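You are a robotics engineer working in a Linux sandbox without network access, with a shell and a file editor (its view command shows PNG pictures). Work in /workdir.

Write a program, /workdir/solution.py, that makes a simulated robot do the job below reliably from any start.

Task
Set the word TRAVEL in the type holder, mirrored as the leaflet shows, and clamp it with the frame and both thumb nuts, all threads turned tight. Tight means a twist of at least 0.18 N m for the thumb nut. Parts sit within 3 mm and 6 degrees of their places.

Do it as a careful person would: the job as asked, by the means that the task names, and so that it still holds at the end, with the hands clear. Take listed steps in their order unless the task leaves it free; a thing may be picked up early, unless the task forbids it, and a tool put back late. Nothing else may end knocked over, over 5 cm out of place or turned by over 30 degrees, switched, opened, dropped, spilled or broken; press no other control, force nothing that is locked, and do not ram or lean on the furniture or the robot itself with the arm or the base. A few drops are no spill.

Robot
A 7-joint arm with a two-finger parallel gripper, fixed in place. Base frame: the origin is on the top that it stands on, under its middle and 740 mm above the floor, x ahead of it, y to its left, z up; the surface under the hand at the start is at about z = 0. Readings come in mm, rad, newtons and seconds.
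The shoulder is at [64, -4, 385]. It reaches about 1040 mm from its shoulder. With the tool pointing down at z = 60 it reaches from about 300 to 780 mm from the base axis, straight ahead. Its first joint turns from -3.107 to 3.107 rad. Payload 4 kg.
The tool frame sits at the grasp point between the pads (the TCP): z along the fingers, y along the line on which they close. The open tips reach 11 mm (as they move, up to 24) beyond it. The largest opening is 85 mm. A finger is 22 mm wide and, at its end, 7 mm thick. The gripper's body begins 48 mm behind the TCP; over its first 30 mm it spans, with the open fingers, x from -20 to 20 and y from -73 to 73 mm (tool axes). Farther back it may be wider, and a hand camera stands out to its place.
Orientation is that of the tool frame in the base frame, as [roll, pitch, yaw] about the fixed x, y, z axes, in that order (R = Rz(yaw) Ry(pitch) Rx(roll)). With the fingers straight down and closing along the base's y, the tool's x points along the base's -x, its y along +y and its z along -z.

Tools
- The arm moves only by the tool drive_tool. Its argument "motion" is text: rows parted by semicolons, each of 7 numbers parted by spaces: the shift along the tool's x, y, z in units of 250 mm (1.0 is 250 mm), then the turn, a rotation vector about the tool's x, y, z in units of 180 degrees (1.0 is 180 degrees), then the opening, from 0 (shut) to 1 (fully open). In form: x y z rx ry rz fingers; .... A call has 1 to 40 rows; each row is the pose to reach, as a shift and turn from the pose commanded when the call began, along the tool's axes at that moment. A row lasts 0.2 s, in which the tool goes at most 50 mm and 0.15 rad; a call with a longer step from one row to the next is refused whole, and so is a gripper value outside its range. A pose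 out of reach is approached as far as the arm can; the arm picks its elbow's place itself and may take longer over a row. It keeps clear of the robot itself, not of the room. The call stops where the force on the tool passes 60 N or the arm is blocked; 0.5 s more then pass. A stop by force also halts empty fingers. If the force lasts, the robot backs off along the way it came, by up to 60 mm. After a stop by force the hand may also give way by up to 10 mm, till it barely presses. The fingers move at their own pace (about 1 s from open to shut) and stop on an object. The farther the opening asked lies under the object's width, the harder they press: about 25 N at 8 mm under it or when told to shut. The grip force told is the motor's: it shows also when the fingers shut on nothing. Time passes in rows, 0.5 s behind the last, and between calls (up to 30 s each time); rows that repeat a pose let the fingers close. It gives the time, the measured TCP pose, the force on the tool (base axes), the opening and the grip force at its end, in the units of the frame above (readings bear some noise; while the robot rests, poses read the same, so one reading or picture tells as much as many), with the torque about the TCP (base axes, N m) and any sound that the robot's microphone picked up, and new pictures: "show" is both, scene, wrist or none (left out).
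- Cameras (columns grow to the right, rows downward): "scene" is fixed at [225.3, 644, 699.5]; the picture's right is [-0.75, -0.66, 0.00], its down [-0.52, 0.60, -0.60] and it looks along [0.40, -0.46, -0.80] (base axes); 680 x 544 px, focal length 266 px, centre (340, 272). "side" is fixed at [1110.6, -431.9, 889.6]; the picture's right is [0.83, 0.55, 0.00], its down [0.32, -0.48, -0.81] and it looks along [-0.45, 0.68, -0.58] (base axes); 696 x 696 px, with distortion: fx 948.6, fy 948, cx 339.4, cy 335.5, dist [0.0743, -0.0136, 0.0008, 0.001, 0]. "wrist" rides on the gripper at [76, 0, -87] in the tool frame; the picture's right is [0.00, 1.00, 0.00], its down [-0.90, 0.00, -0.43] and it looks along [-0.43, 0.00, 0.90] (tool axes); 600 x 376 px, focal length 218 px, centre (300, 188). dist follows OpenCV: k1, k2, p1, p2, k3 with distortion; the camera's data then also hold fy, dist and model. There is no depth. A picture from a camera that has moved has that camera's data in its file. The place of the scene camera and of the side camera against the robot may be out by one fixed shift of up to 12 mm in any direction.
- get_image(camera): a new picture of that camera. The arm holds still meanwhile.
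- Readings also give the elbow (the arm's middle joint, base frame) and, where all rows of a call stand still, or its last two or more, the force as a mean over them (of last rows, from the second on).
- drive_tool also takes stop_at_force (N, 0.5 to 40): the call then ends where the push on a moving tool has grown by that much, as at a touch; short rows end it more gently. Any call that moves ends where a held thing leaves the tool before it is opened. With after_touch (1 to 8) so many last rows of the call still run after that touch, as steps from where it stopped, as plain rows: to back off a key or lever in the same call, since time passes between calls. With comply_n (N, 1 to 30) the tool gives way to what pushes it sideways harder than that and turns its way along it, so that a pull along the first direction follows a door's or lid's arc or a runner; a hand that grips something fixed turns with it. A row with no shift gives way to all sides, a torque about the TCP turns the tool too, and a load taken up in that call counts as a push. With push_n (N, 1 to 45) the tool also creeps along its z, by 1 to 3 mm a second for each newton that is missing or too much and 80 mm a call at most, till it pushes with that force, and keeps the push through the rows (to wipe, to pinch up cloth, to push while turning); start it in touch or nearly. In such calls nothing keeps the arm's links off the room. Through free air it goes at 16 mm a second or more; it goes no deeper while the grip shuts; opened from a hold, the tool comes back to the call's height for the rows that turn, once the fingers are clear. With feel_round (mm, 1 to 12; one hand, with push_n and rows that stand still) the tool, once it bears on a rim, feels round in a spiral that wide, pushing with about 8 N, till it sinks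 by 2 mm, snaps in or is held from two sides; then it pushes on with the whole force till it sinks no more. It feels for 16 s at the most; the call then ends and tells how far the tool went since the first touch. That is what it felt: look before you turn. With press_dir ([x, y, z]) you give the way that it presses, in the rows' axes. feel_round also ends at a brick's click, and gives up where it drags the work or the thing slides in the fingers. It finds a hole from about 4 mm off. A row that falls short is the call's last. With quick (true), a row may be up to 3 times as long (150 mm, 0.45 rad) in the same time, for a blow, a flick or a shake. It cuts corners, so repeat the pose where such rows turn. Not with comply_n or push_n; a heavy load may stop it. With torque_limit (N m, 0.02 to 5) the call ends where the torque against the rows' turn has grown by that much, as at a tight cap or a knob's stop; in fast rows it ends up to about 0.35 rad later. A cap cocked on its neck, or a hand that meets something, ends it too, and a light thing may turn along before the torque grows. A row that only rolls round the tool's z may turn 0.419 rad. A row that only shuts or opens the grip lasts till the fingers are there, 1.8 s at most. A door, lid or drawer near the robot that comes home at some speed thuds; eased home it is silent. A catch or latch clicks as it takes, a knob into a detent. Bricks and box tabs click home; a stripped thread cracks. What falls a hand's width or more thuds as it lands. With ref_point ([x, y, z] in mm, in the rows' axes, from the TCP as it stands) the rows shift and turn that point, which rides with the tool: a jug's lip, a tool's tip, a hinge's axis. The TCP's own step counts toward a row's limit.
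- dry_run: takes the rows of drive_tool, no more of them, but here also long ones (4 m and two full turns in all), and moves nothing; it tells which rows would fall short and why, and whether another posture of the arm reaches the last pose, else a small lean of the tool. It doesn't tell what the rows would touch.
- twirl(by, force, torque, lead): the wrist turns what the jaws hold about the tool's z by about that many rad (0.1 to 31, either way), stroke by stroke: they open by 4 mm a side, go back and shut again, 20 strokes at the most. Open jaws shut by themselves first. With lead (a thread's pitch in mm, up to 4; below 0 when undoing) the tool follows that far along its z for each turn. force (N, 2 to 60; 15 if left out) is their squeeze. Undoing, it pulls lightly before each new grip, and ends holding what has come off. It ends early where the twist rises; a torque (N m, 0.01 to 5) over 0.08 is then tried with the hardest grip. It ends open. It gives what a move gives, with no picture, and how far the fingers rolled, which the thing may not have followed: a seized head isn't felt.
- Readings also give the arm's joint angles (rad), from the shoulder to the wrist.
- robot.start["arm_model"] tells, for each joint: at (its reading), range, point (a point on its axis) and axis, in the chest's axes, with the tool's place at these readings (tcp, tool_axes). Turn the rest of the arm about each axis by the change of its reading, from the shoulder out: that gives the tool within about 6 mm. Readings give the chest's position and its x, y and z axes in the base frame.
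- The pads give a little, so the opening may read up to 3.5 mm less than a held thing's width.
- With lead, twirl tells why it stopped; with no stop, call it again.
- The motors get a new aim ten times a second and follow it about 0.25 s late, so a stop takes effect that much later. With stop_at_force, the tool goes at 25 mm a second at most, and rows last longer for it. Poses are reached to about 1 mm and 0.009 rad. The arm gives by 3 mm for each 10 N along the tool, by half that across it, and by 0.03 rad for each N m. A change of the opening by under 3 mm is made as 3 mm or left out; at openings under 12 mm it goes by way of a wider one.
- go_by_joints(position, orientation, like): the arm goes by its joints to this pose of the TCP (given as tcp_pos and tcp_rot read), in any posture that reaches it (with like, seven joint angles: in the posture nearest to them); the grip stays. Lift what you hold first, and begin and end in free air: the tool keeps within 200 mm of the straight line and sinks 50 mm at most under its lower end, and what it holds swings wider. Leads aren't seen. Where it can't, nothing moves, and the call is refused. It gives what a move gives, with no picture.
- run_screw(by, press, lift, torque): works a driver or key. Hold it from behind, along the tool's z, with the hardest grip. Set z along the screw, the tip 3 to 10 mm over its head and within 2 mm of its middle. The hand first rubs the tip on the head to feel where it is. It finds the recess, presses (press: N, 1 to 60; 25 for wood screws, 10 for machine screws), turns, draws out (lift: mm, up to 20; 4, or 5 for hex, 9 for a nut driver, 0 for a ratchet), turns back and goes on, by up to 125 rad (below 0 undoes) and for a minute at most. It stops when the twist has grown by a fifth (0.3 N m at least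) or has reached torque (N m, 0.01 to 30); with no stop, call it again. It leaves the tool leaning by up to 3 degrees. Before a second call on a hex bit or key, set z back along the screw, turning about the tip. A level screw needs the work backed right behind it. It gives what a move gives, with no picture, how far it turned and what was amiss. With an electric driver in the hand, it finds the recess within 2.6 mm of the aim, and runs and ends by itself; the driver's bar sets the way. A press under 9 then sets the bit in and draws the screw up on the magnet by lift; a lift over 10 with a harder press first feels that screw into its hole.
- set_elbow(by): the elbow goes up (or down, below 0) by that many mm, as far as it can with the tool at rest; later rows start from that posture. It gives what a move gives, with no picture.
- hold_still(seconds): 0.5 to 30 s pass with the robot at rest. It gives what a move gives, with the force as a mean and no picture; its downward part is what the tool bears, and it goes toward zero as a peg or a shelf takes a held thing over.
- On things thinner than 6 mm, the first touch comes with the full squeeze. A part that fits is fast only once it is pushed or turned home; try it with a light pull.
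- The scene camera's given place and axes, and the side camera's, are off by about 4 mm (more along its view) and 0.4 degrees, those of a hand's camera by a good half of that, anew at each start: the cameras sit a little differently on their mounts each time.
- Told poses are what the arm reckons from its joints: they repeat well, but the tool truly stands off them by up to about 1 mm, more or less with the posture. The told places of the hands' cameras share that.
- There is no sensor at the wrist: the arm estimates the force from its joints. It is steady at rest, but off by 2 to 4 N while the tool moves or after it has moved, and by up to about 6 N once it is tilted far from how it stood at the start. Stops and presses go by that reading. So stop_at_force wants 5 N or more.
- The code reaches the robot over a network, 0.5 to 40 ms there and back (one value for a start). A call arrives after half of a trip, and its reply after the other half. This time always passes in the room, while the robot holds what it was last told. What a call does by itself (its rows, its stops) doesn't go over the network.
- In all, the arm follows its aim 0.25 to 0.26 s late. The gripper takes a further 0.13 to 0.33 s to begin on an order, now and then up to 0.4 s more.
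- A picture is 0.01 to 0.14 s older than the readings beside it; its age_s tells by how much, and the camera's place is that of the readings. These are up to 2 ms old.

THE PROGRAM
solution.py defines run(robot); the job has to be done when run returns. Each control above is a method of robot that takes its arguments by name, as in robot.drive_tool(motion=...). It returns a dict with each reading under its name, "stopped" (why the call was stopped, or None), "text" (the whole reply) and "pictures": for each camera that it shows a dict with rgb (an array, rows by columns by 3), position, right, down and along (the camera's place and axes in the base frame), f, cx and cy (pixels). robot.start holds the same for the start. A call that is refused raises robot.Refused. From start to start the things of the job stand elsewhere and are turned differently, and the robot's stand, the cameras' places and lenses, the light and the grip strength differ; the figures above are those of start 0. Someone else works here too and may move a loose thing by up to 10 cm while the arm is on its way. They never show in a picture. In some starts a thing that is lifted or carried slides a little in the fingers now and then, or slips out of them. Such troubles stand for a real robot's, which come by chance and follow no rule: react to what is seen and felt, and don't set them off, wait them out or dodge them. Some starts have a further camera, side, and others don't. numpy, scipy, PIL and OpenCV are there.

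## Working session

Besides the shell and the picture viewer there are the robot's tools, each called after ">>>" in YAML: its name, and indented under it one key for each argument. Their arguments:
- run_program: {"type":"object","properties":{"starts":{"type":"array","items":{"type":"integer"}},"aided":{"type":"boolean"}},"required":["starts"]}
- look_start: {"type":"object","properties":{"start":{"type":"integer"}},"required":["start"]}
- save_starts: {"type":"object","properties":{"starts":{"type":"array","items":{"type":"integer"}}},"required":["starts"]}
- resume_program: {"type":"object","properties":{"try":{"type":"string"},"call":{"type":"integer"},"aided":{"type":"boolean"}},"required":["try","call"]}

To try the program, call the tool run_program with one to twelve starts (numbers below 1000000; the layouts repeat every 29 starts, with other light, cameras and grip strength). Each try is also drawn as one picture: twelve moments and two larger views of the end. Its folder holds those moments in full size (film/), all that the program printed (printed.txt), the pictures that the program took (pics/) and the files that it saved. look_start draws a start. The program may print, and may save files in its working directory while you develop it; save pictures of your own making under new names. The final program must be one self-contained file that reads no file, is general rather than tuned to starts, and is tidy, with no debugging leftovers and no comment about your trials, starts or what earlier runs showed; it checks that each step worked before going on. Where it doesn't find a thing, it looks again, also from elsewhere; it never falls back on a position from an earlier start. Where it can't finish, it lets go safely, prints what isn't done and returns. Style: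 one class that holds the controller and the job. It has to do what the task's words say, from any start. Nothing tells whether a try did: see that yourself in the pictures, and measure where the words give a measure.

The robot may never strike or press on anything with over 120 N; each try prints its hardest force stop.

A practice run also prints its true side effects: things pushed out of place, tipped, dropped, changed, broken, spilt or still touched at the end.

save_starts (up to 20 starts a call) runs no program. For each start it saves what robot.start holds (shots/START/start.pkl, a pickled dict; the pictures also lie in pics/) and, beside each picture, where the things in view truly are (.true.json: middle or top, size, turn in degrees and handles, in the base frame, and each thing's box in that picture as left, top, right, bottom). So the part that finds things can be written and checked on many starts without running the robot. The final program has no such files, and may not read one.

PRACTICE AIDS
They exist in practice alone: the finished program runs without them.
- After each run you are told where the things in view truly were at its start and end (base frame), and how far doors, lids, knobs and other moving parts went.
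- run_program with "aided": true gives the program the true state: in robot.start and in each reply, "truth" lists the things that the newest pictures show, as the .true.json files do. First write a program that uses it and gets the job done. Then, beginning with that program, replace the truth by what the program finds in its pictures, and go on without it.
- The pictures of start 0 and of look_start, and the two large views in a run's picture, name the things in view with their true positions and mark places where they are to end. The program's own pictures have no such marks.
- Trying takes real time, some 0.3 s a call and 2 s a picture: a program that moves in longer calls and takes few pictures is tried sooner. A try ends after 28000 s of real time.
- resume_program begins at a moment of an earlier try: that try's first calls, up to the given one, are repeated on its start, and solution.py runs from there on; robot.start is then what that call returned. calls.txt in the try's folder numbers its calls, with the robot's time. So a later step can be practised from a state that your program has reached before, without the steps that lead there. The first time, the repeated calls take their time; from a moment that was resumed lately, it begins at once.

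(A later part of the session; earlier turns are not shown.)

>>> run_program:
  starts: [5,6,19,28,15,21]
  aided: true

```text
start 5: the program ran to its end; ended at 1113 s after 391 calls; force stops 0; side effects: none; picture: runs/024_start5/film.png
truly, at the start (base frame, mm): letter t sort middle [215.0, 450.0, 18.0], turned -30.0 degrees; letter r sort middle [203.0, 239.0, 12.0], turned -109.0 degrees; letter a sort middle [395.0, 431.0, 12.0], turned -161.0 degrees; letter v sort middle [275.0, 566.0, 12.0], turned 113.0 degrees; letter e sort middle [65.0, 480.0, 12.0], turned 104.0 degrees; letter l sort middle [444.0, 380.0, 12.0], turned -53.0 degrees; clamp frame middle [542.0, 519.0, 13.0], turned 14.0 degrees; thumb nut middle [664.0, 617.0, 7.0], turned -36.0 degrees; thumb nut middle [372.0, 603.0, 7.0], turned 166.0 degrees; letter f sort middle [255.0, 394.0, 18.0], turned 45.0 degrees; letter k sort middle [334.0, 315.0, 18.0], turned 45.0 degrees; type board middle [258.0, 357.0, 5.0], turned 45.0 degrees; leaflet middle [200.0, 703.0, 133.0], turned 39.0 degrees; knobbed cover middle [14.0, 318.0, 9.0], turned -135.0 degrees
truly, at the end (base frame, mm): letter t sort middle [421.0, 556.0, 42.0], turned 45.0 degrees; letter r sort middle [410.0, 544.0, 42.0], turned 45.0 degrees; letter a sort middle [399.0, 533.0, 42.0], turned 45.0 degrees; letter v sort middle [387.0, 522.0, 42.0], turned 45.0 degrees; letter e sort middle [376.0, 510.0, 42.0], turned 45.0 degrees; letter l sort middle [365.0, 499.0, 42.0], turned 45.0 degrees; clamp frame middle [393.0, 527.0, 37.0], turned 45.0 degrees; thumb nut middle [325.0, 460.0, 36.0], turned 101.0 degrees; thumb nut middle [460.0, 594.0, 36.0], turned -51.0 degrees; letter k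 sort middle [334.0, 315.0, 18.0], turned 45.0 degrees; letter f sort middle [255.0, 394.0, 18.0], turned 45.0 degrees; type board middle [258.0, 357.0, 5.0], turned 45.0 degrees; leaflet middle [200.0, 703.0, 133.0], turned 39.0 degrees
The word is set and clamped.
cpu 23 t 1112 calls 391 pics 92 arm 205

start 6: the program ran to its end; ended at 1532 s after 526 calls; force stops 0; side effects: none; picture: runs/024_start6/film.png
truly, at the start (base frame, mm): letter t sort middle [398.0, -204.0, 12.0], turned -40.0 degrees; letter r sort middle [352.0, -115.0, 12.0], turned -66.0 degrees; letter a sort middle [652.0, -151.0, 12.0], turned -21.0 degrees; letter v sort middle [535.0, 39.0, 12.0], turned 54.0 degrees; letter e sort middle [674.0, -214.0, 12.0], turned -36.0 degrees; letter l sort middle [318.0, -45.0, 12.0], turned -61.0 degrees; clamp frame middle [759.0, -53.0, 13.0], turned 25.0 degrees; thumb nut middle [736.0, 207.0, 7.0], turned 84.0 degrees; thumb nut middle [826.0, 173.0, 7.0], turned -58.0 degrees; leaflet middle [450.0, 174.0, 133.0], turned 50.0 degrees
truly, at the end (base frame, mm): letter t sort middle [669.0, 25.0, 42.0], turned 45.0 degrees; letter r sort middle [658.0, 14.0, 42.0], turned 45.0 degrees; letter a sort middle [646.0, 2.0, 42.0], turned 45.0 degrees; letter v sort middle [635.0, -9.0, 42.0], turned 45.0 degrees; letter e sort middle [624.0, -20.0, 42.0], turned 45.0 degrees; letter l sort middle [612.0, -31.0, 42.0], turned 45.0 degrees; clamp frame middle [641.0, -4.0, 37.0], turned 45.0 degrees; thumb nut middle [573.0, -71.0, 36.0], turned -165.0 degrees; thumb nut middle [707.0, 64.0, 36.0], turned 43.0 degrees; leaflet middle [450.0, 174.0, 133.0], turned 50.0 degrees; letter f sort middle [503.0,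 -136.0, 18.0], turned 45.0 degrees; type board middle [506.0, -173.0, 5.0], turned 45.0 degrees; letter k sort middle [582.0, -216.0, 18.0], turned 45.0 degrees
Trouble with the step 'set the L': the L has left the fingers.
The word is set and clamped.
cpu 66 t 1532 calls 526 pics 129 arm 95

start 19: the program ran to its end; ended at 1149 s after 387 calls; force stops 0; side effects: none; picture: runs/024_start19/film.png
truly, at the start (base frame, mm): letter t sort middle [364.0, -304.0, 12.0], turned -128.0 degrees; letter r sort middle [494.0, -71.0, 12.0], turned 88.0 degrees; letter a sort middle [254.0, -152.0, 12.0], turned 175.0 degrees; letter v sort middle [644.0, -226.0, 12.0], turned 47.0 degrees; letter e sort middle [407.0, -360.0, 12.0], turned -100.0 degrees; letter l sort middle [594.0, -171.0, 12.0], turned -96.0 degrees; clamp frame middle [701.0, -84.0, 13.0], turned 22.0 degrees; thumb nut middle [748.0, 181.0, 7.0], turned 68.0 degrees; thumb nut middle [586.0, 65.0, 7.0], turned -155.0 degrees; leaflet middle [386.0, 74.0, 133.0], turned 44.0 degrees
truly, at the end (base frame, mm): letter t sort middle [633.0, -10.0, 42.0], turned 45.0 degrees; letter r sort middle [622.0, -21.0, 42.0], turned 45.0 degrees; letter a sort middle [611.0, -32.0, 42.0], turned 45.0 degrees; letter v sort middle [599.0, -44.0, 42.0], turned 45.0 degrees; letter e sort middle [588.0, -55.0, 42.0], turned 45.0 degrees; letter l sort middle [576.0, -67.0, 42.0], turned 45.0 degrees; clamp frame middle [605.0, -38.0, 37.0], turned 45.0 degrees; thumb nut middle [537.0, -106.0, 36.0], turned 150.0 degrees; thumb nut middle [672.0, 28.0, 36.0], turned -30.0 degrees; leaflet middle [386.0, 74.0, 133.0], turned 44.0 degrees; letter f sort middle [467.0, -172.0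, 18.0], turned 45.0 degrees; type board middle [470.0, -209.0, 5.0], turned 45.0 degrees; letter k sort middle [547.0, -251.0, 18.0], turned 45.0 degrees
Trouble with the step 'set the R': the R has left the fingers.
The word is set and clamped.
cpu 23 t 1149 calls 387 pics 99 arm 143

start 28: the program ran to its end; ended at 1070 s after 386 calls; force stops 0; side effects: none; picture: runs/024_start28/film.png
truly, at the start (base frame, mm): letter t sort middle [387.0, -641.0, 12.0], turned -92.0 degrees; letter r sort middle [366.0, -525.0, 12.0], turned -142.0 degrees; letter a sort middle [172.0, -214.0, 12.0], turned 45.0 degrees; letter v sort middle [410.0, -387.0, 12.0], turned -177.0 degrees; letter e sort middle [80.0, -389.0, 12.0], turned 135.0 degrees; letter l sort middle [346.0, -611.0, 12.0], turned -72.0 degrees; clamp frame middle [565.0, -602.0, 13.0], turned -4.0 degrees; thumb nut middle [517.0, -330.0, 7.0], turned -135.0 degrees; thumb nut middle [486.0, -528.0, 7.0], turned 86.0 degrees; knobbed cover middle [35.0, -335.0, 9.0], turned -180.0 degrees; long divider middle [-55.0, -275.0, 19.0], turned -90.0 degrees; cross divider middle [-95.0, -275.0, 19.0], turned -90.0 degrees; cross divider middle [-135.0, -275.0, 19.0], turned -90.0 degrees; divider rest middle [-115.0, -275.0, 7.0], turned -180.0 degrees; stud box middle [35.0, -255.0, 10.0], turned -180.0 degrees; cross divider middle [-175.0, -275.0, 19.0], turned -90.0 degrees
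truly, at the end (base frame, mm): letter t sort middle [491.0, -455.0, 42.0], turned 0.0 degrees; letter r sort middle [475.0, -455.0, 42.0], turned 0.0 degrees; letter a sort middle [459.0, -455.0, 42.0], turned 0.0 degrees; letter v sort middle [443.0, -455.0, 42.0], turned 0.0 degrees; letter e sort middle [427.0, -455.0, 42.0], turned 0.0 degrees; letter l sort middle [410.0, -455.0, 42.0], turned 0.0 degrees; clamp frame middle [450.0, -455.0, 37.0], turned 0.0 degrees; thumb nut middle [355.0, -455.0, 36.0], turned -42.0 degrees; thumb nut middle [545.0, -455.0, 36.0], turned -152.0 degrees; leaflet middle [436.0, -178.0, 133.0], turned 2.0 degrees; letter f sort middle [259.0, -452.0, 18.0], turned 0.0 degrees; type board middle [235.0, -480.0, 5.0], turned 0.0 degrees; letter k sort middle [259.0, -564.0, 18.0], turned 0.0 degrees
The word is set and clamped.
cpu 24 t 1070 calls 386 pics 94 arm 155

start 15: the program ran to its end; ended at 1126 s after 374 calls; force stops 0; side effects: none; picture: runs/024_start15/film.png
truly, at the start (base frame, mm): letter t sort middle [459.0, -49.0, 12.0], turned 26.0 degrees; letter r sort middle [350.0, -254.0, 18.0], turned 171.0 degrees; letter a sort middle [643.0, -254.0, 12.0], turned 84.0 degrees; letter v sort middle [256.0, -215.0, 12.0], turned -43.0 degrees; letter e sort middle [415.0, -123.0, 12.0], turned -140.0 degrees; letter l sort middle [359.0, -211.0, 18.0], turned 41.0 degrees; clamp frame middle [653.0, -128.0, 13.0], turned 48.0 degrees; thumb nut middle [611.0, 77.0, 7.0], turned -107.0 degrees; thumb nut middle [780.0, -35.0, 7.0], turned -109.0 degrees; letter k sort middle [502.0, -303.0, 18.0], turned 56.0 degrees; letter f sort middle [409.0, -240.0, 18.0], turned 56.0 degrees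; type board middle [419.0, -275.0, 5.0], turned 56.0 degrees; leaflet middle [377.0, 89.0, 133.0], turned 39.0 degrees
truly, at the end (base frame, mm): letter t sort middle [598.0, -46.0, 42.0], turned 45.0 degrees; letter r sort middle [587.0, -57.0, 42.0], turned 45.0 degrees; letter a sort middle [576.0, -68.0, 42.0], turned 45.0 degrees; letter v sort middle [564.0, -79.0, 42.0], turned 45.0 degrees; letter e sort middle [553.0, -91.0, 42.0], turned 45.0 degrees; letter l sort middle [542.0, -102.0, 42.0], turned 45.0 degrees; clamp frame middle [569.0, -74.0, 37.0], turned -135.0 degrees; thumb nut middle [636.0, -7.0, 36.0], turned -24.0 degrees; thumb nut middle [502.0, -141.0, 36.0], turned 0.0 degrees; leaflet middle [377.0, 89.0, 133.0], turned 39.0 degrees; letter f sort middle [409.0, -240.0, 18.0], turned 56.0 degrees; type board middle [419.0, -275.0, 5.0], turned 56.0 degrees; letter k sort middle [502.0, -303.0, 18.0], turned 56.0 degrees; knobbed cover middle [191.0, -283.0, 9.0], turned -135.0 degrees; stud box middle [134.0, -226.0, 10.0], turned -135.0 degrees; cufflink pad middle [78.0, -170.0, 13.0], turned -135.0 degrees
Trouble with the step 'set the T': the T has left the fingers.
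The word is set and clamped.
cpu 20 t 1126 calls 374 pics 90 arm 126

start 21: the program ran to its end; ended at 1356 s after 518 calls; force stops 0; side effects: none; picture: runs/024_start21/film.png
truly, at the start (base frame, mm): letter t sort middle [563.0, -223.0, 12.0], turned -106.0 degrees; letter r sort middle [638.0, -211.0, 12.0], turned 163.0 degrees; letter a sort middle [450.0, -377.0, 18.0], turned -177.0 degrees; letter v sort middle [479.0, -73.0, 12.0], turned -135.0 degrees; letter e sort middle [359.0, -107.0, 12.0], turned -61.0 degrees; letter l sort middle [431.0, -206.0, 18.0], turned -154.0 degrees; clamp frame middle [712.0, -78.0, 13.0], turned -98.0 degrees; thumb nut middle [657.0, 175.0, 7.0], turned 148.0 degrees; thumb nut middle [556.0, 25.0, 7.0], turned -89.0 degrees; letter k sort middle [498.0, -343.0, 18.0], turned 32.0 degrees; letter f sort middle [439.0, -248.0, 18.0], turned 32.0 degrees; type board middle [433.0, -284.0, 5.0], turned 32.0 degrees; knobbed cover middle [191.0, -283.0, 9.0], turned -135.0 degrees; stud box middle [134.0, -226.0, 10.0], turned -135.0 degrees; long divider middle [85.0, -304.0, 19.0], turned -45.0 degrees; cross divider middle [57.0, -332.0, 19.0], turned -45.0 degrees
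truly, at the end (base frame, mm): letter t sort middle [598.0, -45.0, 42.0], turned 45.0 degrees; letter r sort middle [587.0, -57.0, 42.0], turned 45.0 degrees; letter a sort middle [575.0, -68.0, 42.0], turned 45.0 degrees; letter v sort middle [564.0, -79.0, 42.0], turned 45.0 degrees; letter e sort middle [553.0, -91.0, 42.0], turned 45.0 degrees; letter l sort middle [541.0, -102.0, 42.0], turned 45.0 degrees; clamp frame middle [569.0, -73.0, 37.0], turned 45.0 degrees; thumb nut middle [502.0, -141.0, 36.0], turned -124.0 degrees; thumb nut middle [636.0, -7.0, 36.0], turned 40.0 degrees; leaflet middle [367.0, 108.0, 133.0], turned 45.0 degrees; letter f sort middle [439.0, -248.0, 18.0], turned 32.0 degrees; type board middle [433.0, -284.0, 5.0], turned 32.0 degrees; letter k sort middle [498.0, -343.0, 18.0], turned 32.0 degrees; knobbed cover middle [191.0, -283.0, 9.0], turned -135.0 degrees; stud box middle [134.0, -226.0, 10.0], turned -135.0 degrees; cufflink pad middle [78.0, -170.0, 13.0], turned -135.0 degrees
Trouble with the step 'set the T': the T has left the fingers.
The word is set and clamped.
cpu 44 t 1356 calls 518 pics 163 arm 140
```

```bash
cd /workdir; for s in 6 19 15 21; do echo == $s; grep -n -B7 -A12 -m1 "!! .*left the" runs/024_start$s/log.txt | cut -c1-190; done
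```

```text
== 6
129-      -> [<L [-257.4, 197.4, 0.0] -105.5>] 
130-    -> <L [-257.4, 197.4, 0.0] -105.5> 
131-    shift_part [<L [-257.4, 197.4, 0.0] -105.5>, <(4, 4)>] t=358 call=212 pic=67
132-      pick [<L [-257.4, 197.4, 0.0] -105.5>, [309.6, -54.6, 25.6, 44.5, 50.0], 16, 32.63] t=371 call=217 pic=69
133-        feel [[0, 0, -31.96]] t=387 call=221 pic=69
134-        -> 0.06 tcp(H) [-269.0, 197.9, 25.7] F(H) [0.1, 1.1, 0.9] w 33.2 
135-      STOP stopped in row 4: the held thing left the tool; the commanded pose is now the measured one 0.0
136:      !! pick: the L has left the fingers
137-    !! shift_part: the L has left the fingers
138-  !! fetch: the L has left the fingers
139-!! set_sort: the L has left the fingers
140-recover [] t=393 call=224 pic=69
141-check_holder [] t=394 call=225 pic=69
142--> None row [<T [41.2, -0.2, 30.0] -0.1>, <R [25.3, -0.4, 30.0] 0.1>, <A [9.4, -0.6, 30.0] -0.0>, <V [-6.6, -0.7, 30.0] -0.3>, <E [-22.5, -0.5, 30.0] -0.5>] frame None nuts [] tight set(
143-set_sort [] t=409 call=236 pic=71
144-  fetch [L, <(4, 4)>] t=409 call=236 pic=71
145-    find [L] t=409 call=236 pic=71
146-      examine [[317.1, -46.3, 14.5]] t=409 call=236 pic=71
147-      -> [<spot [-234.6, 195.9, 0.0] -45.0>] 
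148-      examine [[335.1, -31.3, 14.5]] t=427 call=242 pic=73
== 19
44-      examine [[493.1, -71.4, 13.6]] t=145 call=87 pic=35
45-      -> [<R [-100.4, 55.8, 0.0] 43.0>] 
46-    -> <R [-100.4, 55.8, 0.0] 43.0> 
47-    pick [<R [-100.4, 55.8, 0.0] 43.0>, [493.1, -76.0, 37.5, 88.1, 0.0], 20, 32] t=150 call=91 pic=37
48-      feel [[0, 0, -32.00]] t=162 call=93 pic=37
49-      -> -0.30 tcp(H) [-104.7, 52.0, 37.2] F(H) [1.9, -1.8, 1.7] w 32.0 
50-      STOP stopped in row 4: the held thing left the tool; the commanded pose is now the measured one 0.0
51:    !! pick: the R has left the fingers
52-  !! fetch: the R has left the fingers
53-!! set_sort: the R has left the fingers
54-recover [] t=168 call=96 pic=37
55-check_holder [] t=169 call=97 pic=37
56--> None row [<T [41.2, -1.1, 30.0] 0.0>] frame None nuts [] tight set()
57-set_sort [] t=176 call=102 pic=39
58-  fetch [R, <(4, 4)>] t=176 call=102 pic=39
59-    find [R] t=176 call=102 pic=39
60-      examine [[493.6, -70.1, 14.5]] t=176 call=102 pic=39
61-      -> [<R [-100.5, 55.3, 0.0] 43.3>] 
62-    -> <R [-100.5, 55.3, 0.0] 43.3> 
63-    pick [<R [-100.5, 55.3, 0.0] 43.3>, [493.4, -76.4, 37.5, 88.4, 0.0], 20, 32] t=179 call=106 pic=41
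== 15
15-      examine [[462.8, -45.5, 14.5]] t=67 call=43 pic=20
16-      -> [<T [-59.8, 95.6, 0.0] -18.3>] 
17-    -> <T [-59.8, 95.6, 0.0] -18.3> 
18-    pick [<T [-59.8, 95.6, 0.0] -18.3>, [453.5, -51.5, 33.8, 26.7, 0.0], 20, 32] t=72 call=48 pic=22
19-      feel [[0, 0, -31.85]] t=79 call=51 pic=22
20-      -> 0.40 tcp(H) [-65.1, 96.9, 34.2] F(H) [1.3, -0.5, 0.7] w 31.9 
21-      STOP the held thing left the tool; the commanded pose is now the measured one 0.0
22:!! set_sort: the T has left the fingers
23-recover [] t=87 call=55 pic=22
24-check_holder [] t=88 call=57 pic=22
25--> None row [] frame None nuts [] tight set()
26-set_sort [] t=96 call=62 pic=24
27-  fetch [T, <(4, 4)>] t=96 call=62 pic=24
28-    find [T] t=96 call=62 pic=24
29-      examine [[524.9, -50.6, 14.5]] t=96 call=62 pic=24
30-      -> [<T [-29.9, 66.1, 0.0] -11.3>] 
31-    -> <T [-29.9, 66.1, 0.0] -11.3> 
32-    pick [<T [-29.9, 66.1, 0.0] -11.3>, [495.8, -51.7, 33.8, 33.7, 0.0], 20, 32] t=99 call=66 pic=26
33-      feel [[0, 0, -31.91]] t=107 call=69 pic=26
34-      -> 0.40 tcp(H) [-35.4, 67.5, 34.2] F(H) [0.5, 0.6, 1.4] w 31.9 
== 21
85-      -> [<T [-75.0, -156.0, 0.0] -157.0>, <R [-49.1, -145.8, 0.0] 117.9>] 
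86-    -> <T [-75.0, -156.0, 0.0] -157.0> 
87-    pick [<T [-75.0, -156.0, 0.0] -157.0>, [628.3, -231.7, 33.8, 248.0, 0.0], 20, 32] t=286 call=210 pic=97
88-      feel [[0, 0, -31.91]] t=300 call=213 pic=97
89-      -> -0.30 tcp(H) [-70.0, -153.6, 33.5] F(H) [-0.4, 1.7, 0.2] w 32.3 
90-      POSTURE [-18.  59.   1.  73.  -1.  48. -55.] [-6. 52.  0. 88.  0. 40. 51.]
91-      STOP the held thing left the tool; the commanded pose is now the measured one 0.0
92:!! set_sort: the T has left the fingers
93-recover [] t=309 call=217 pic=97
94-check_holder [] t=310 call=218 pic=97
95--> None row [] frame None nuts [] tight set()
96-set_sort [] t=315 call=223 pic=99
97-  fetch [T, <(4, 4)>] t=315 call=223 pic=99
98-    find [T] t=315 call=223 pic=99
99-      examine [[626.9, -193.0, 14.5]] t=315 call=223 pic=99
100-      -> [<R [-47.6, -144.8, 0.0] 118.0>] 
101-      examine [[187.7, -284.3, 14.5]] t=319 call=227 pic=101
102-        recognise_fallen [[<view>, <view>], [181.7, -290.3, 14.5]] t=327 call=232 pic=103
103-      -> [<other [-426.8, 120.9, 0.0] -45.1>] 
104-      survey [] t=327 call=232 pic=103
```

```bash
cd /workdir && grep -h "twirl" runs/024_*/log.txt | cut -c1-150 | head -60; grep -c "" runs/024_*/log.txt; grep -h "REFUSED\|POSTURE\|ARM-\|STOP" runs/024_*/log.txt | cut -c1-220
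```

```text
      twirl [636.6, -7.2, 57.7] [  21.   65.   42.   80.  -49.   54. -157.] 38.8 15.882 6 | None | ['mean force: [1.47, 0.78, -1.01]', 'fingers rolled
      twirl [635.8, -7.3, 56.8] [  20.   65.   42.   80.  -50.   53. -156.] 38.4 15.882 6 | None | ['mean force: [1.03, 0.69, -1.33]', 'fingers rolled
      twirl [636.6, -7.3, 58.6] [  6.  60.  12.  78. -15.  44. -41.] 39.1 2.775 4 | the twist at the wrist rose to the torque asked for | ['mean force
      twirl [636.2, -7.1, 59.5] [ 17.  63.  35.  79. -42.  51. -42.] 38.4 7.051 7 | the twist at the wrist rose to the torque asked for | ['mean force
      twirl [502.3, -141.9, 57.0] [  11.   60.   47.  105.  -63.   45. -158.] 38.8 16.232 6 | None | ['mean force: [1.76, -0.31, -1.32]', 'fingers rol
      twirl [502.2, -141.9, 57.0] [  11.   60.   47.  105.  -63.   45. -157.] 38.8 16.232 6 | None | ['mean force: [2.23, 1.38, -2.91]', 'fingers roll
      twirl [502.0, -141.4, 59.1] [ -8.  51.  16. 104. -27.  29. -45.] 39.1 3.875 5 | the twist at the wrist rose to the torque asked for | ['mean for
      twirl [502.0, -141.4, 58.7] [-21.  51.  -5. 103.   9.  27.  21.] 38.8 5.672 5 | the twist at the wrist rose to the torque asked for | ['mean for
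      twirl [671.6, 28.5, 55.9] [  21.   68.   40.   69.  -45.   57. -162.] 38.5 15.882 6 | None | ['mean force: [3.41, -0.12, 0.96]', 'fingers rolled
      twirl [671.3, 28.5, 55.4] [  21.   68.   40.   69.  -45.   58. -162.] 38.5 15.882 6 | None | ['mean force: [2.38, -1.74, 0.72]', 'fingers rolled
      twirl [671.5, 28.0, 58.9] [ 14.  65.  25.  69. -28.  52. -92.] 39.3 1.606 3 | the twist at the wrist rose to the torque asked for | ['mean force
      twirl [670.6, 28.9, 58.3] [  5.  63.   5.  68.  -6.  49. -18.] 39.5 0.367 2 | the twist at the wrist rose to the torque asked for | ['mean force
      twirl [537.5, -105.7, 56.0] [  16.   61.   47.  100.  -61.   47. -162.] 38.5 16.232 6 | None | ['mean force: [4.54, 0.93, 0.35]', 'fingers rolle
      twirl [537.5, -105.7, 56.6] [  15.   62.   47.   99.  -60.   48. -162.] 38.5 16.232 6 | None | ['mean force: [2.26, 0.83, 0.13]', 'fingers rolle
      twirl [537.7, -106.0, 59.1] [  19.   65.   54.   99.  -65.   54. -175.] 38.7 9.948 7 | None | ['mean force: [1.42, -0.39, 0.75]', 'fingers rolle
      twirl [538.1, -105.8, 58.3] [  13.   60.   43.   99.  -56.   45. -139.] 38.5 6.248 7 | the twist at the wrist rose to the torque asked for | ['m
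      twirl [635.8, -6.7, 56.5] [  21.   66.   43.   80.  -50.   53. -156.] 38.1 15.882 6 | None | ['mean force: [-0.89, 1.01, -1.98]', 'fingers rolle
      twirl [636.8, -7.1, 56.7] [  21.   66.   42.   79.  -49.   54. -157.] 38.7 15.882 6 | None | ['mean force: [-1.76, 0.76, 0.01]', 'fingers rolled
      twirl [636.3, -6.9, 58.8] [  3.  60.   8.  78. -11.  44. -30.] 38.5 9.826 6 | the twist at the wrist rose to the torque asked for | ['mean force
      twirl [637.0, -6.7, 57.8] [  18.   64.   36.   78.  -42.   52. -129.] 38.5 2.635 5 | the twist at the wrist rose to the torque asked for | ['mea
      twirl [502.3, -141.4, 55.6] [  11.   60.   47.  105.  -63.   45. -158.] 38.5 16.232 6 | None | ['mean force: [-0.7, 1.73, -1.7]', 'fingers rolle
      twirl [502.3, -141.7, 56.6] [  11.   60.   47.  105.  -63.   45. -157.] 38.7 16.232 6 | None | ['mean force: [-0.78, 1.46, -0.28]', 'fingers rol
      twirl [502.4, -141.6, 59.1] [-17.  51.   1. 103.  -2.  26.  -1.] 38.5 1.972 4 | the twist at the wrist rose to the torque asked for | ['mean for
      twirl [502.3, -141.7, 59.3] [ -4.  52.  21. 104. -35.  31. -58.] 38.5 10.943 7 | None | ['mean force: [-0.78, 0.52, -0.74]', 'fingers rolled: 10
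      twirl [544.5, -455.4, 57.2] [ -30.   73.   38.   52.  -40.   65. -162.] 38.9 15.708 6 | None | ['mean force: [-1.92, 0.83, -0.04]', 'fingers rol
      twirl [544.5, -455.1, 57.4] [ -30.   73.   38.   53.  -41.   64. -161.] 38.3 15.708 6 | None | ['mean force: [-0.67, 0.53, 1.92]', 'fingers roll
      twirl [544.3, -454.3, 58.6] [-38.  70.  15.  52. -16.  59. -57.] 38.3 1.658 3 | the twist at the wrist rose to the torque asked for | ['mean for
      twirl [544.1, -454.3, 58.5] [-42.  70.   3.  50.  -4.  60.  -6.] 38.3 3.176 5 | the twist at the wrist rose to the torque asked for | ['mean for
      twirl [354.1, -454.7, 58.2] [ -31.   65.   49.   88.  -59.   54. -158.] 38.9 16.057 6 | None | ['mean force: [-1.61, 1.53, -0.35]', 'fingers rol
      twirl [354.3, -454.7, 57.8] [ -30.   66.   50.   88.  -58.   54. -158.] 38.9 16.057 6 | None | ['mean force: [-1.49, 0.44, -1.25]', 'fingers rol
      twirl [354.3, -454.2, 58.4] [-57.  56.   1.  86.  -1.  38.   0.] 38.3 0.716 2 | the twist at the wrist rose to the torque asked for | ['mean for
      twirl [354.1, -454.1, 59.1] [-56.  56.   2.  86.  -2.  38.  -1.] 38.3 0.035 2 | the twist at the wrist rose to the torque asked for | ['mean for
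      twirl [459.5, 593.5, 56.4] [  59.   80.   16.   29.  -17.   73. -156.] 38.0 15.359 6 | None | ['mean force: [-1.81, 1.5, -2.71]', 'fingers rolle
      twirl [460.0, 594.5, 57.4] [  59.   81.   17.   26.  -17.   75. -155.] 38.9 15.359 6 | None | ['mean force: [-0.95, 1.56, -1.86]', 'fingers roll
      twirl [459.7, 594.0, 58.5] [ 58.  80.  11.  27. -11.  73. -91.] 38.3 2.496 4 | the twist at the wrist rose to the torque asked for | ['mean forc
      twirl [459.7, 593.9, 58.7] [56. 80. -0. 26.  0. 74. -7.] 38.3 0.017 2 | the twist at the wrist rose to the torque asked for | ['mean force: [1.7
      twirl [325.0, 459.5, 56.5] [  82.   61.   39.   90.  -49.   46. -163.] 38.3 16.057 6 | None | ['mean force: [0.59, 1.64, 0.97]', 'fingers rolled
      twirl [325.6, 459.6, 56.8] [  82.   61.   39.   90.  -49.   47. -163.] 38.9 16.057 6 | None | ['mean force: [-1.97, 1.75, -1.36]', 'fingers roll
      twirl [325.3, 459.4, 59.4] [ 62.  55.   4.  89.  -6.  36. -35.] 38.3 6.842 5 | the twist at the wrist rose to the torque asked for | ['mean forc
      twirl [325.6, 459.9, 58.5] [60. 56.  1. 89. -1. 36. -5.] 38.3 0.035 2 | the twist at the wrist rose to the torque asked for | ['mean force: [-0.
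      twirl [707.1, 63.5, 57.6] [  19.   71.   36.   58.  -39.   61. -160.] 38.4 15.708 6 | None | ['mean force: [1.38, -2.24, 0.96]', 'fingers rolled
      twirl [707.3, 63.6, 57.6] [  19.   71.   35.   57.  -39.   62. -160.] 38.4 15.708 6 | None | ['mean force: [0.51, -1.37, 0.14]', 'fingers rolled
      twirl [706.5, 63.6, 57.9] [ 6. 68.  1. 55. -1. 58. -6.] 38.4 9.547 8 | None | ['mean force: [1.26, -1.39, 0.03]', 'fingers rolled: 9.547', 'stro
      twirl [705.3, 62.4, 58.2] [ 6. 67.  1. 57. -1. 55. -5.] 38.4 9.547 7 | None | ['mean force: [1.5, -0.24, -0.29]', 'fingers rolled: 9.547', 'stro
      twirl [707.2, 63.8, 59.2] [ 15.  69.  23.  57. -25.  58. -98.] 39.2 4.381 6 | it turns too hard, or the strokes slip, at about 0.32 N m | ['mean
      twirl [572.7, -70.7, 56.8] [  18.   62.   45.   94.  -56.   49. -157.] 38.8 16.057 6 | None | ['mean force: [1.01, -0.29, 0.97]', 'fingers rolle
      twirl [572.9, -70.8, 57.7] [  18.   62.   45.   94.  -56.   49. -156.] 38.8 16.057 6 | None | ['mean force: [0.72, 0.52, 0.63]', 'fingers rolled
      twirl [573.5, -71.1, 59.1] [ -5.  55.   6.  91. -10.  35. -18.] 38.8 9.896 8 | None | ['mean force: [0.45, -0.64, 0.1]', 'fingers rolled: 9.896'
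      twirl [572.8, -70.9, 59.4] [ 10.  57.  30.  93. -40.  41. -90.] 38.8 4.8 4 | the twist at the wrist rose to the torque asked for | ['mean force:
runs/024_start15/log.txt:264
runs/024_start19/log.txt:255
runs/024_start21/log.txt:307
runs/024_start28/log.txt:259
runs/024_start5/log.txt:265
runs/024_start6/log.txt:311
      STOP the held thing left the tool; the commanded pose is now the measured one 0.0
      POSTURE [-48.  43.  -0. 137.  43.  -0. -37.] [-48.  43.   0. 137.   0.  -1.   5.]
      STOP stopped in row 4: the held thing left the tool; the commanded pose is now the measured one 0.0
      POSTURE [-18.  59.   1.  73.  -1.  48. -55.] [-6. 52.  0. 88.  0. 40. 51.]
      STOP the held thing left the tool; the commanded pose is now the measured one 0.0
      POSTURE [-27.  43.   0. 139.  15.  -2.  91.] [-27.  43.   0. 139.   0.  -2. 105.]
      STOP stopped in row 4: the held thing left the tool; the commanded pose is now the measured one 0.0
      POSTURE [-27.  43.  -0. 137.  31.   0. 115.] [-26.  43.   0. 137.   0.   0. 145.]
      POSTURE [-31.  43.  -0. 139. -15.  -2.  75.] [-30.  43.   0. 139.   0.  -2.  60.]
```

>>> run_program:
  starts: [58,60,61,62,65,66,67,68,69,70]
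  aided: true

```text
start 58: the program ran to its end; ended at 1092 s after 410 calls; force stops 0; side effects: none; picture: runs/025_start58/film.png
truly, at the start (base frame, mm): letter t sort middle [399.0, 274.0, 18.0], turned 42.0 degrees; letter r sort middle [326.0, 181.0, 12.0], turned -38.0 degrees; letter a sort middle [417.0, 318.0, 18.0], turned 148.0 degrees; letter v sort middle [620.0, 317.0, 12.0], turned 46.0 degrees; letter e sort middle [494.0, 155.0, 12.0], turned -124.0 degrees; letter l sort middle [609.0, 396.0, 12.0], turned -117.0 degrees; clamp frame middle [570.0, 569.0, 13.0], turned -89.0 degrees; thumb nut middle [581.0, 745.0, 7.0], turned 125.0 degrees; thumb nut middle [537.0, 384.0, 7.0], turned -149.0 degrees; leaflet middle [201.0, 493.0, 133.0], turned 93.0 degrees; letter f sort middle [452.0, 309.0, 18.0], turned 90.0 degrees; type board middle [480.0, 285.0, 5.0], turned 90.0 degrees
truly, at the end (base frame, mm): letter t sort middle [455.0, 541.0, 42.0], turned 90.0 degrees; letter r sort middle [455.0, 525.0, 42.0], turned 90.0 degrees; letter a sort middle [455.0, 509.0, 42.0], turned 90.0 degrees; letter v sort middle [455.0, 493.0, 42.0], turned 90.0 degrees; letter e sort middle [455.0, 477.0, 42.0], turned 90.0 degrees; letter l sort middle [455.0, 460.0, 42.0], turned 90.0 degrees; clamp frame middle [455.0, 501.0, 37.0], turned -90.0 degrees; thumb nut middle [455.0, 405.0, 36.0], turned -58.0 degrees; thumb nut middle [455.0, 595.0, 36.0], turned -7.0 degrees; letter f sort middle [452.0, 309.0, 18.0], turned 90.0 degrees; leaflet middle [201.0, 493.0, 133.0], turned 93.0 degrees; type board middle [480.0, 285.0, 5.0], turned 90.0 degrees; letter k sort middle [564.0, 309.0, 18.0], turned 90.0 degrees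; knobbed cover middle [335.0, 85.0, 9.0], turned -90.0 degrees
The word is set and clamped.
cpu 24 t 1092 calls 410 pics 99 arm 151

start 60: the program ran to its end; ended at 1187 s after 458 calls; force stops 0; side effects: none; picture: runs/025_start60/film.png
truly, at the start (base frame, mm): letter t sort middle [402.0, -257.0, 12.0], turned 51.0 degrees; letter r sort middle [514.0, -9.0, 12.0], turned 83.0 degrees; letter a sort middle [567.0, -310.0, 12.0], turned 43.0 degrees; letter v sort middle [621.0, -189.0, 12.0], turned -51.0 degrees; letter e sort middle [493.0, -389.0, 12.0], turned 99.0 degrees; letter l sort middle [465.0, -342.0, 12.0], turned -154.0 degrees; clamp frame middle [718.0, -96.0, 13.0], turned 74.0 degrees; thumb nut middle [689.0, 188.0, 7.0], turned -151.0 degrees; thumb nut middle [605.0, 70.0, 7.0], turned 82.0 degrees; leaflet middle [369.0, 76.0, 133.0], turned 37.0 degrees; letter f sort middle [467.0, -172.0, 18.0], turned 45.0 degrees; type board middle [470.0, -209.0, 5.0], turned 45.0 degrees; letter k sort middle [547.0, -251.0, 18.0], turned 45.0 degrees
truly, at the end (base frame, mm): letter t sort middle [634.0, -10.0, 42.0], turned 45.0 degrees; letter r sort middle [622.0, -21.0, 42.0], turned 45.0 degrees; letter a sort middle [611.0, -33.0, 42.0], turned 45.0 degrees; letter v sort middle [600.0, -44.0, 42.0], turned 45.0 degrees; letter e sort middle [588.0, -55.0, 42.0], turned 45.0 degrees; letter l sort middle [576.0, -67.0, 42.0], turned 46.0 degrees; clamp frame middle [605.0, -39.0, 37.0], turned 45.0 degrees; thumb nut middle [537.0, -106.0, 36.0], turned -62.0 degrees; thumb nut middle [672.0, 28.0, 36.0], turned -127.0 degrees; letter f sort middle [467.0, -172.0, 18.0], turned 45.0 degrees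; leaflet middle [369.0, 76.0, 133.0], turned 37.0 degrees; type board middle [470.0, -209.0, 5.0], turned 45.0 degrees; letter k sort middle [547.0, -251.0, 18.0], turned 45.0 degrees; knobbed cover middle [226.0, -247.0, 9.0], turned -135.0 degrees; stud box middle [170.0, -191.0, 10.0], turned -135.0 degrees
Trouble with the step 'set the A': the A has left the fingers.
Trouble with the step 'lay the frame on': the frame has left the fingers.
The word is set and clamped.
cpu 42 t 1187 calls 458 pics 118 arm 135

start 61: the program ran to its end; ended at 1117 s after 383 calls; force stops 0; side effects: none; picture: runs/025_start61/film.png
truly, at the start (base frame, mm): letter t sort middle [341.0, 388.0, 12.0], turned 162.0 degrees; letter r sort middle [416.0, 267.0, 18.0], turned 82.0 degrees; letter a sort middle [576.0, 278.0, 18.0], turned 14.0 degrees; letter v sort middle [401.0, 173.0, 12.0], turned 33.0 degrees; letter e sort middle [613.0, 424.0, 12.0], turned 14.0 degrees; letter l sort middle [531.0, 176.0, 12.0], turned -125.0 degrees; clamp frame middle [555.0, 585.0, 13.0], turned -70.0 degrees; thumb nut middle [644.0, 562.0, 7.0], turned 52.0 degrees; thumb nut middle [351.0, 432.0, 7.0], turned -111.0 degrees; leaflet middle [189.0, 425.0, 133.0], turned 94.0 degrees; letter f sort middle [446.0, 315.0, 18.0], turned 92.0 degrees; type board middle [475.0, 292.0, 5.0], turned 92.0 degrees; stud box middle [255.0, 85.0, 10.0], turned -90.0 degrees; knobbed cover middle [335.0, 85.0, 9.0], turned -90.0 degrees; cufflink pad middle [175.0, 85.0, 13.0], turned -90.0 degrees; letter k sort middle [558.0, 318.0, 18.0], turned 92.0 degrees
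truly, at the end (base frame, mm): letter t sort middle [455.0, 541.0, 42.0], turned 90.0 degrees; letter r sort middle [455.0, 525.0, 42.0], turned 90.0 degrees; letter a sort middle [455.0, 509.0, 42.0], turned 90.0 degrees; letter v sort middle [455.0, 493.0, 42.0], turned 90.0 degrees; letter e sort middle [455.0, 477.0, 42.0], turned 90.0 degrees; letter l sort middle [455.0, 461.0, 42.0], turned 90.0 degrees; clamp frame middle [456.0, 501.0, 37.0], turned -90.0 degrees; thumb nut middle [455.0, 405.0, 36.0], turned 151.0 degrees; thumb nut middle [455.0, 595.0, 36.0], turned 19.0 degrees; leaflet middle [189.0, 425.0, 133.0], turned 94.0 degrees; letter f sort middle [446.0, 315.0, 18.0], turned 92.0 degrees; type board middle [475.0, 292.0, 5.0], turned 92.0 degrees; letter k sort middle [558.0, 318.0, 18.0], turned 92.0 degrees; knobbed cover middle [335.0, 85.0, 9.0], turned -90.0 degrees; stud box middle [255.0, 85.0, 10.0], turned -90.0 degrees; cufflink pad middle [175.0, 85.0, 13.0], turned -90.0 degrees
Trouble with the step 'lay the frame on': the frame has left the fingers.
The word is set and clamped.
cpu 18 t 1117 calls 383 pics 88 arm 154

start 62: the program ran to its end; ended at 1090 s after 384 calls; force stops 0; side effects: none; picture: runs/025_start62/film.png
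truly, at the start (base frame, mm): letter t sort middle [564.0, -221.0, 12.0], turned 60.0 degrees; letter r sort middle [494.0, -405.0, 12.0], turned -53.0 degrees; letter a sort middle [426.0, -284.0, 18.0], turned 97.0 degrees; letter v sort middle [650.0, -211.0, 12.0], turned -103.0 degrees; letter e sort middle [413.0, -379.0, 12.0], turned 51.0 degrees; letter l sort middle [275.0, -179.0, 12.0], turned 135.0 degrees; clamp frame middle [744.0, -100.0, 13.0], turned 36.0 degrees; thumb nut middle [775.0, 103.0, 7.0], turned -153.0 degrees; thumb nut middle [570.0, 60.0, 7.0], turned -131.0 degrees; letter f sort middle [432.0, -207.0, 18.0], turned 45.0 degrees; letter k sort middle [511.0, -286.0, 18.0], turned 45.0 degrees; type board middle [435.0, -244.0, 5.0], turned 45.0 degrees; leaflet middle [379.0, 114.0, 133.0], turned 34.0 degrees
truly, at the end (base frame, mm): letter t sort middle [598.0, -45.0, 42.0], turned 45.0 degrees; letter r sort middle [587.0, -57.0, 42.0], turned 45.0 degrees; letter a sort middle [576.0, -68.0, 42.0], turned 45.0 degrees; letter v sort middle [564.0, -79.0, 42.0], turned 45.0 degrees; letter e sort middle [553.0, -91.0, 42.0], turned 45.0 degrees; letter l sort middle [541.0, -102.0, 42.0], turned 44.0 degrees; clamp frame middle [569.0, -74.0, 37.0], turned 45.0 degrees; thumb nut middle [502.0, -141.0, 36.0], turned -63.0 degrees; thumb nut middle [636.0, -7.0, 36.0], turned -4.0 degrees; leaflet middle [379.0, 114.0, 133.0], turned 34.0 degrees; letter f sort middle [432.0, -207.0, 18.0], turned 45.0 degrees; type board middle [435.0, -244.0, 5.0], turned 45.0 degrees; letter k sort middle [511.0, -286.0, 18.0], turned 45.0 degrees
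Trouble with the step 'set the A': the fingers didn't get hold of the A.
The word is set and clamped.
cpu 19 t 1090 calls 384 pics 97 arm 125

start 65: the program ran to its end; ended at 1098 s after 357 calls; force stops 0; side effects: none; picture: runs/025_start65/film.png
truly, at the start (base frame, mm): letter t sort middle [316.0, 379.0, 12.0], turned -19.0 degrees; letter r sort middle [523.0, 82.0, 12.0], turned 136.0 degrees; letter a sort middle [573.0, 174.0, 18.0], turned -16.0 degrees; letter v sort middle [488.0, 159.0, 18.0], turned -89.0 degrees; letter e sort middle [382.0, 265.0, 12.0], turned -39.0 degrees; letter l sort middle [598.0, 68.0, 12.0], turned 43.0 degrees; clamp frame middle [627.0, 231.0, 13.0], turned 89.0 degrees; thumb nut middle [582.0, 401.0, 7.0], turned 116.0 degrees; thumb nut middle [537.0, 630.0, 7.0], turned 29.0 degrees; letter k sort middle [564.0, 209.0, 18.0], turned 90.0 degrees; type board middle [480.0, 185.0, 5.0], turned 90.0 degrees; letter f sort middle [452.0, 209.0, 18.0], turned 90.0 degrees; knobbed cover middle [335.0, -15.0, 9.0], turned -90.0 degrees; stud box middle [255.0, -15.0, 10.0], turned -90.0 degrees; long divider middle [275.0, -105.0, 19.0], turned 0.0 degrees; cross divider middle [275.0, -145.0, 19.0], turned 0.0 degrees
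truly, at the end (base frame, mm): letter t sort middle [455.0, 441.0, 42.0], turned 90.0 degrees; letter r sort middle [455.0, 425.0, 42.0], turned 90.0 degrees; letter a sort middle [455.0, 409.0, 42.0], turned 90.0 degrees; letter v sort middle [455.0, 393.0, 42.0], turned 90.0 degrees; letter e sort middle [455.0, 377.0, 42.0], turned 90.0 degrees; letter l sort middle [455.0, 360.0, 42.0], turned 90.0 degrees; clamp frame middle [455.0, 400.0, 37.0], turned -90.0 degrees; thumb nut middle [455.0, 495.0, 36.0], turned -103.0 degrees; thumb nut middle [455.0, 305.0, 36.0], turned 113.0 degrees; letter f sort middle [452.0, 209.0, 18.0], turned 90.0 degrees; leaflet middle [180.0, 395.0, 133.0], turned 94.0 degrees; type board middle [480.0, 185.0, 5.0], turned 90.0 degrees; letter k sort middle [564.0, 211.0, 18.0], turned 92.0 degrees; knobbed cover middle [335.0, -15.0, 9.0], turned -90.0 degrees
The word is set and clamped.
cpu 16 t 1098 calls 357 pics 86 arm 145

start 66: the program ran to its end; ended at 1026 s after 384 calls; force stops 0; side effects: none; picture: runs/025_start66/film.png
truly, at the start (base frame, mm): letter t sort middle [744.0, -83.0, 12.0], turned -72.0 degrees; letter r sort middle [494.0, -250.0, 12.0], turned 163.0 degrees; letter a sort middle [522.0, -80.0, 18.0], turned 124.0 degrees; letter v sort middle [430.0, -130.0, 12.0], turned -57.0 degrees; letter e sort middle [568.0, 17.0, 12.0], turned 27.0 degrees; letter l sort middle [434.0, -232.0, 12.0], turned 55.0 degrees; clamp frame middle [875.0, 56.0, 13.0], turned -145.0 degrees; thumb nut middle [803.0, 158.0, 7.0], turned -151.0 degrees; thumb nut middle [666.0, 142.0, 7.0], turned -159.0 degrees; letter f sort middle [548.0, -102.0, 18.0], turned 47.0 degrees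; type board middle [552.0, -139.0, 5.0], turned 47.0 degrees; letter k sort middle [630.0, -179.0, 18.0], turned 47.0 degrees; leaflet middle [470.0, 162.0, 133.0], turned 40.0 degrees; knobbed cover middle [297.0, -177.0, 9.0], turned -135.0 degrees; stud box middle [240.0, -120.0, 10.0], turned -135.0 degrees
truly, at the end (base frame, mm): letter t sort middle [704.0, 61.0, 42.0], turned 45.0 degrees; letter r sort middle [693.0, 49.0, 42.0], turned 45.0 degrees; letter a sort middle [682.0, 38.0, 42.0], turned 45.0 degrees; letter v sort middle [670.0, 27.0, 42.0], turned 45.0 degrees; letter e sort middle [659.0, 15.0, 42.0], turned 45.0 degrees; letter l sort middle [648.0, 4.0, 42.0], turned 45.0 degrees; clamp frame middle [676.0, 33.0, 37.0], turned -135.0 degrees; thumb nut middle [608.0, -35.0, 36.0], turned -80.0 degrees; thumb nut middle [742.0, 99.0, 36.0], turned -23.0 degrees; leaflet middle [470.0, 162.0, 133.0], turned 40.0 degrees; letter f sort middle [548.0, -102.0, 18.0], turned 47.0 degrees; type board middle [552.0, -139.0, 5.0], turned 47.0 degrees; letter k sort middle [630.0, -179.0, 18.0], turned 47.0 degrees
The word is set and clamped.
cpu 19 t 1026 calls 383 pics 93 arm 148

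start 67: the program ran to its end; ended at 1139 s after 410 calls; force stops 0; side effects: none; picture: runs/025_start67/film.png
truly, at the start (base frame, mm): letter t sort middle [365.0, 304.0, 12.0], turned -88.0 degrees; letter r sort middle [548.0, 323.0, 12.0], turned -97.0 degrees; letter a sort middle [513.0, 399.0, 12.0], turned -9.0 degrees; letter v sort middle [609.0, 343.0, 12.0], turned -123.0 degrees; letter e sort middle [600.0, 29.0, 12.0], turned -173.0 degrees; letter l sort middle [436.0, 88.0, 12.0], turned 101.0 degrees; clamp frame middle [369.0, 555.0, 13.0], turned 86.0 degrees; thumb nut middle [529.0, 558.0, 7.0], turned 70.0 degrees; thumb nut middle [565.0, 426.0, 7.0], turned 66.0 degrees; leaflet middle [177.0, 379.0, 133.0], turned 94.0 degrees
truly, at the end (base frame, mm): letter t sort middle [455.0, 441.0, 42.0], turned 90.0 degrees; letter r sort middle [455.0, 425.0, 42.0], turned 90.0 degrees; letter a sort middle [455.0, 409.0, 42.0], turned 90.0 degrees; letter v sort middle [455.0, 393.0, 42.0], turned 90.0 degrees; letter e sort middle [455.0, 377.0, 42.0], turned 90.0 degrees; letter l sort middle [455.0, 361.0, 42.0], turned 90.0 degrees; clamp frame middle [456.0, 400.0, 37.0], turned 90.0 degrees; thumb nut middle [455.0, 495.0, 36.0], turned -172.0 degrees; thumb nut middle [455.0, 305.0, 36.0], turned 89.0 degrees; letter k sort middle [564.0, 209.0, 18.0], turned 90.0 degrees; letter f sort middle [452.0, 209.0, 18.0], turned 90.0 degrees; type board middle [480.0, 185.0, 5.0], turned 90.0 degrees; leaflet middle [177.0, 379.0, 133.0], turned 94.0 degrees
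The word is set and clamped.
cpu 21 t 1139 calls 410 pics 103 arm 152

start 68: the program ran to its end; ended at 1162 s after 402 calls; force stops 0; side effects: none; picture: runs/025_start68/film.png
truly, at the start (base frame, mm): letter t sort middle [630.0, 173.0, 12.0], turned 127.0 degrees; letter r sort middle [358.0, 364.0, 12.0], turned -69.0 degrees; letter a sort middle [513.0, 183.0, 18.0], turned 67.0 degrees; letter v sort middle [571.0, 269.0, 12.0], turned 39.0 degrees; letter e sort middle [474.0, 262.0, 12.0], turned 99.0 degrees; letter l sort middle [475.0, 29.0, 12.0], turned -59.0 degrees; clamp frame middle [588.0, 512.0, 13.0], turned -74.0 degrees; thumb nut middle [386.0, 548.0, 7.0], turned -59.0 degrees; thumb nut middle [473.0, 589.0, 7.0], turned 29.0 degrees; letter f sort middle [445.0, 192.0, 18.0], turned 86.0 degrees; type board middle [471.0, 166.0, 5.0], turned 86.0 degrees; letter k sort middle [556.0, 184.0, 18.0], turned 86.0 degrees; knobbed cover middle [335.0, -15.0, 9.0], turned -90.0 degrees; stud box middle [255.0, -15.0, 10.0], turned -90.0 degrees; long divider middle [275.0, -105.0, 19.0], turned 0.0 degrees; cross divider middle [275.0, -145.0, 19.0], turned 0.0 degrees
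truly, at the end (base frame, mm): letter t sort middle [455.0, 441.0, 42.0], turned 90.0 degrees; letter r sort middle [455.0, 425.0, 42.0], turned 90.0 degrees; letter a sort middle [455.0, 409.0, 42.0], turned 90.0 degrees; letter v sort middle [455.0, 393.0, 42.0], turned 90.0 degrees; letter e sort middle [455.0, 377.0, 42.0], turned 90.0 degrees; letter l sort middle [455.0, 360.0, 42.0], turned 90.0 degrees; clamp frame middle [456.0, 401.0, 37.0], turned -90.0 degrees; thumb nut middle [455.0, 495.0, 36.0], turned 64.0 degrees; thumb nut middle [455.0, 305.0, 36.0], turned 134.0 degrees; leaflet middle [203.0, 386.0, 133.0], turned 96.0 degrees; letter f sort middle [445.0, 192.0, 18.0], turned 86.0 degrees; type board middle [471.0, 166.0, 5.0], turned 86.0 degrees; letter k sort middle [556.0, 184.0, 18.0], turned 86.0 degrees
Trouble with the step 'lay the frame on': the frame has left the fingers.
The word is set and clamped.
cpu 20 t 1162 calls 402 pics 96 arm 135

start 69: the program ran to its end; ended at 1479 s after 536 calls; force stops 0; side effects: none; picture: runs/025_start69/film.png
truly, at the start (base frame, mm): letter t sort middle [464.0, 148.0, 12.0], turned 30.0 degrees; letter r sort middle [636.0, 195.0, 12.0], turned -149.0 degrees; letter a sort middle [409.0, 187.0, 12.0], turned 160.0 degrees; letter v sort middle [386.0, 386.0, 12.0], turned 143.0 degrees; letter e sort middle [366.0, 449.0, 12.0], turned -149.0 degrees; letter l sort middle [607.0, 452.0, 12.0], turned -98.0 degrees; clamp frame middle [598.0, 683.0, 13.0], turned -100.0 degrees; thumb nut middle [419.0, 710.0, 7.0], turned -11.0 degrees; thumb nut middle [381.0, 653.0, 7.0], turned 86.0 degrees; letter f sort middle [452.0, 309.0, 18.0], turned 90.0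 degrees; type board middle [480.0, 285.0, 5.0], turned 90.0 degrees; letter k sort middle [564.0, 309.0, 18.0], turned 90.0 degrees; knobbed cover middle [335.0, 85.0, 9.0], turned -90.0 degrees; stud box middle [255.0, 85.0, 10.0], turned -90.0 degrees; long divider middle [275.0, -5.0, 19.0], turned 0.0 degrees; cross divider middle [275.0, -45.0, 19.0], turned 0.0 degrees
truly, at the end (base frame, mm): letter t sort middle [455.0, 541.0, 42.0], turned 90.0 degrees; letter r sort middle [455.0, 525.0, 42.0], turned 90.0 degrees; letter a sort middle [455.0, 509.0, 42.0], turned 90.0 degrees; letter v sort middle [455.0, 493.0, 42.0], turned 90.0 degrees; letter e sort middle [455.0, 477.0, 42.0], turned 90.0 degrees; letter l sort middle [455.0, 461.0, 42.0], turned 90.0 degrees; clamp frame middle [456.0, 501.0, 37.0], turned -90.0 degrees; thumb nut middle [455.0, 405.0, 36.0], turned 93.0 degrees; thumb nut middle [455.0, 595.0, 36.0], turned -151.0 degrees; letter f sort middle [450.0, 306.0, 18.0], turned 91.0 degrees; leaflet middle [199.0, 418.0, 133.0], turned 98.0 degrees; type board middle [479.0, 283.0, 5.0], turned 91.0 degrees; letter k sort middle [562.0, 308.0, 18.0], turned 91.0 degrees; knobbed cover middle [335.0, 85.0, 9.0], turned -90.0 degrees; stud box middle [255.0, 85.0, 10.0], turned -90.0 degrees
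Trouble with the step 'set the T': the T has left the fingers.
Trouble with the step 'set the A': the A has left the fingers.
The word is set and clamped.
cpu 54 t 1479 calls 536 pics 131 arm 137

start 70: the program ran to its end; ended at 1168 s after 387 calls; force stops 0; side effects: none; picture: runs/025_start70/film.png
truly, at the start (base frame, mm): letter t sort middle [620.0, -266.0, 12.0], turned 8.0 degrees; letter r sort middle [508.0, 2.0, 12.0], turned 163.0 degrees; letter a sort middle [495.0, -391.0, 12.0], turned -171.0 degrees; letter v sort middle [442.0, -296.0, 12.0], turned 46.0 degrees; letter e sort middle [682.0, -136.0, 12.0], turned -97.0 degrees; letter l sort middle [453.0, -229.0, 12.0], turned -56.0 degrees; clamp frame middle [783.0, 15.0, 13.0], turned 68.0 degrees; thumb nut middle [673.0, -78.0, 7.0], turned 121.0 degrees; thumb nut middle [858.0, 163.0, 7.0], turned 9.0 degrees; leaflet middle [387.0, 99.0, 133.0], turned 37.0 degrees; letter f sort middle [503.0, -136.0, 18.0], turned 45.0 degrees
truly, at the end (base frame, mm): letter t sort middle [669.0, 25.0, 42.0], turned 45.0 degrees; letter r sort middle [657.0, 14.0, 42.0], turned 45.0 degrees; letter a sort middle [646.0, 2.0, 42.0], turned 45.0 degrees; letter v sort middle [635.0, -9.0, 42.0], turned 45.0 degrees; letter e sort middle [623.0, -20.0, 42.0], turned 45.0 degrees; letter l sort middle [612.0, -32.0, 42.0], turned 45.0 degrees; clamp frame middle [641.0, -4.0, 37.0], turned -135.0 degrees; thumb nut middle [707.0, 64.0, 36.0], turned -104.0 degrees; thumb nut middle [573.0, -71.0, 36.0], turned -118.0 degrees; leaflet middle [387.0, 99.0, 133.0], turned 37.0 degrees; letter f sort middle [503.0, -136.0, 18.0], turned 45.0 degrees; type board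 middle [506.0, -173.0, 5.0], turned 45.0 degrees; letter k sort middle [582.0, -216.0, 18.0], turned 45.0 degrees
The word is set and clamped.
cpu 25 t 1168 calls 387 pics 97 arm 127
```

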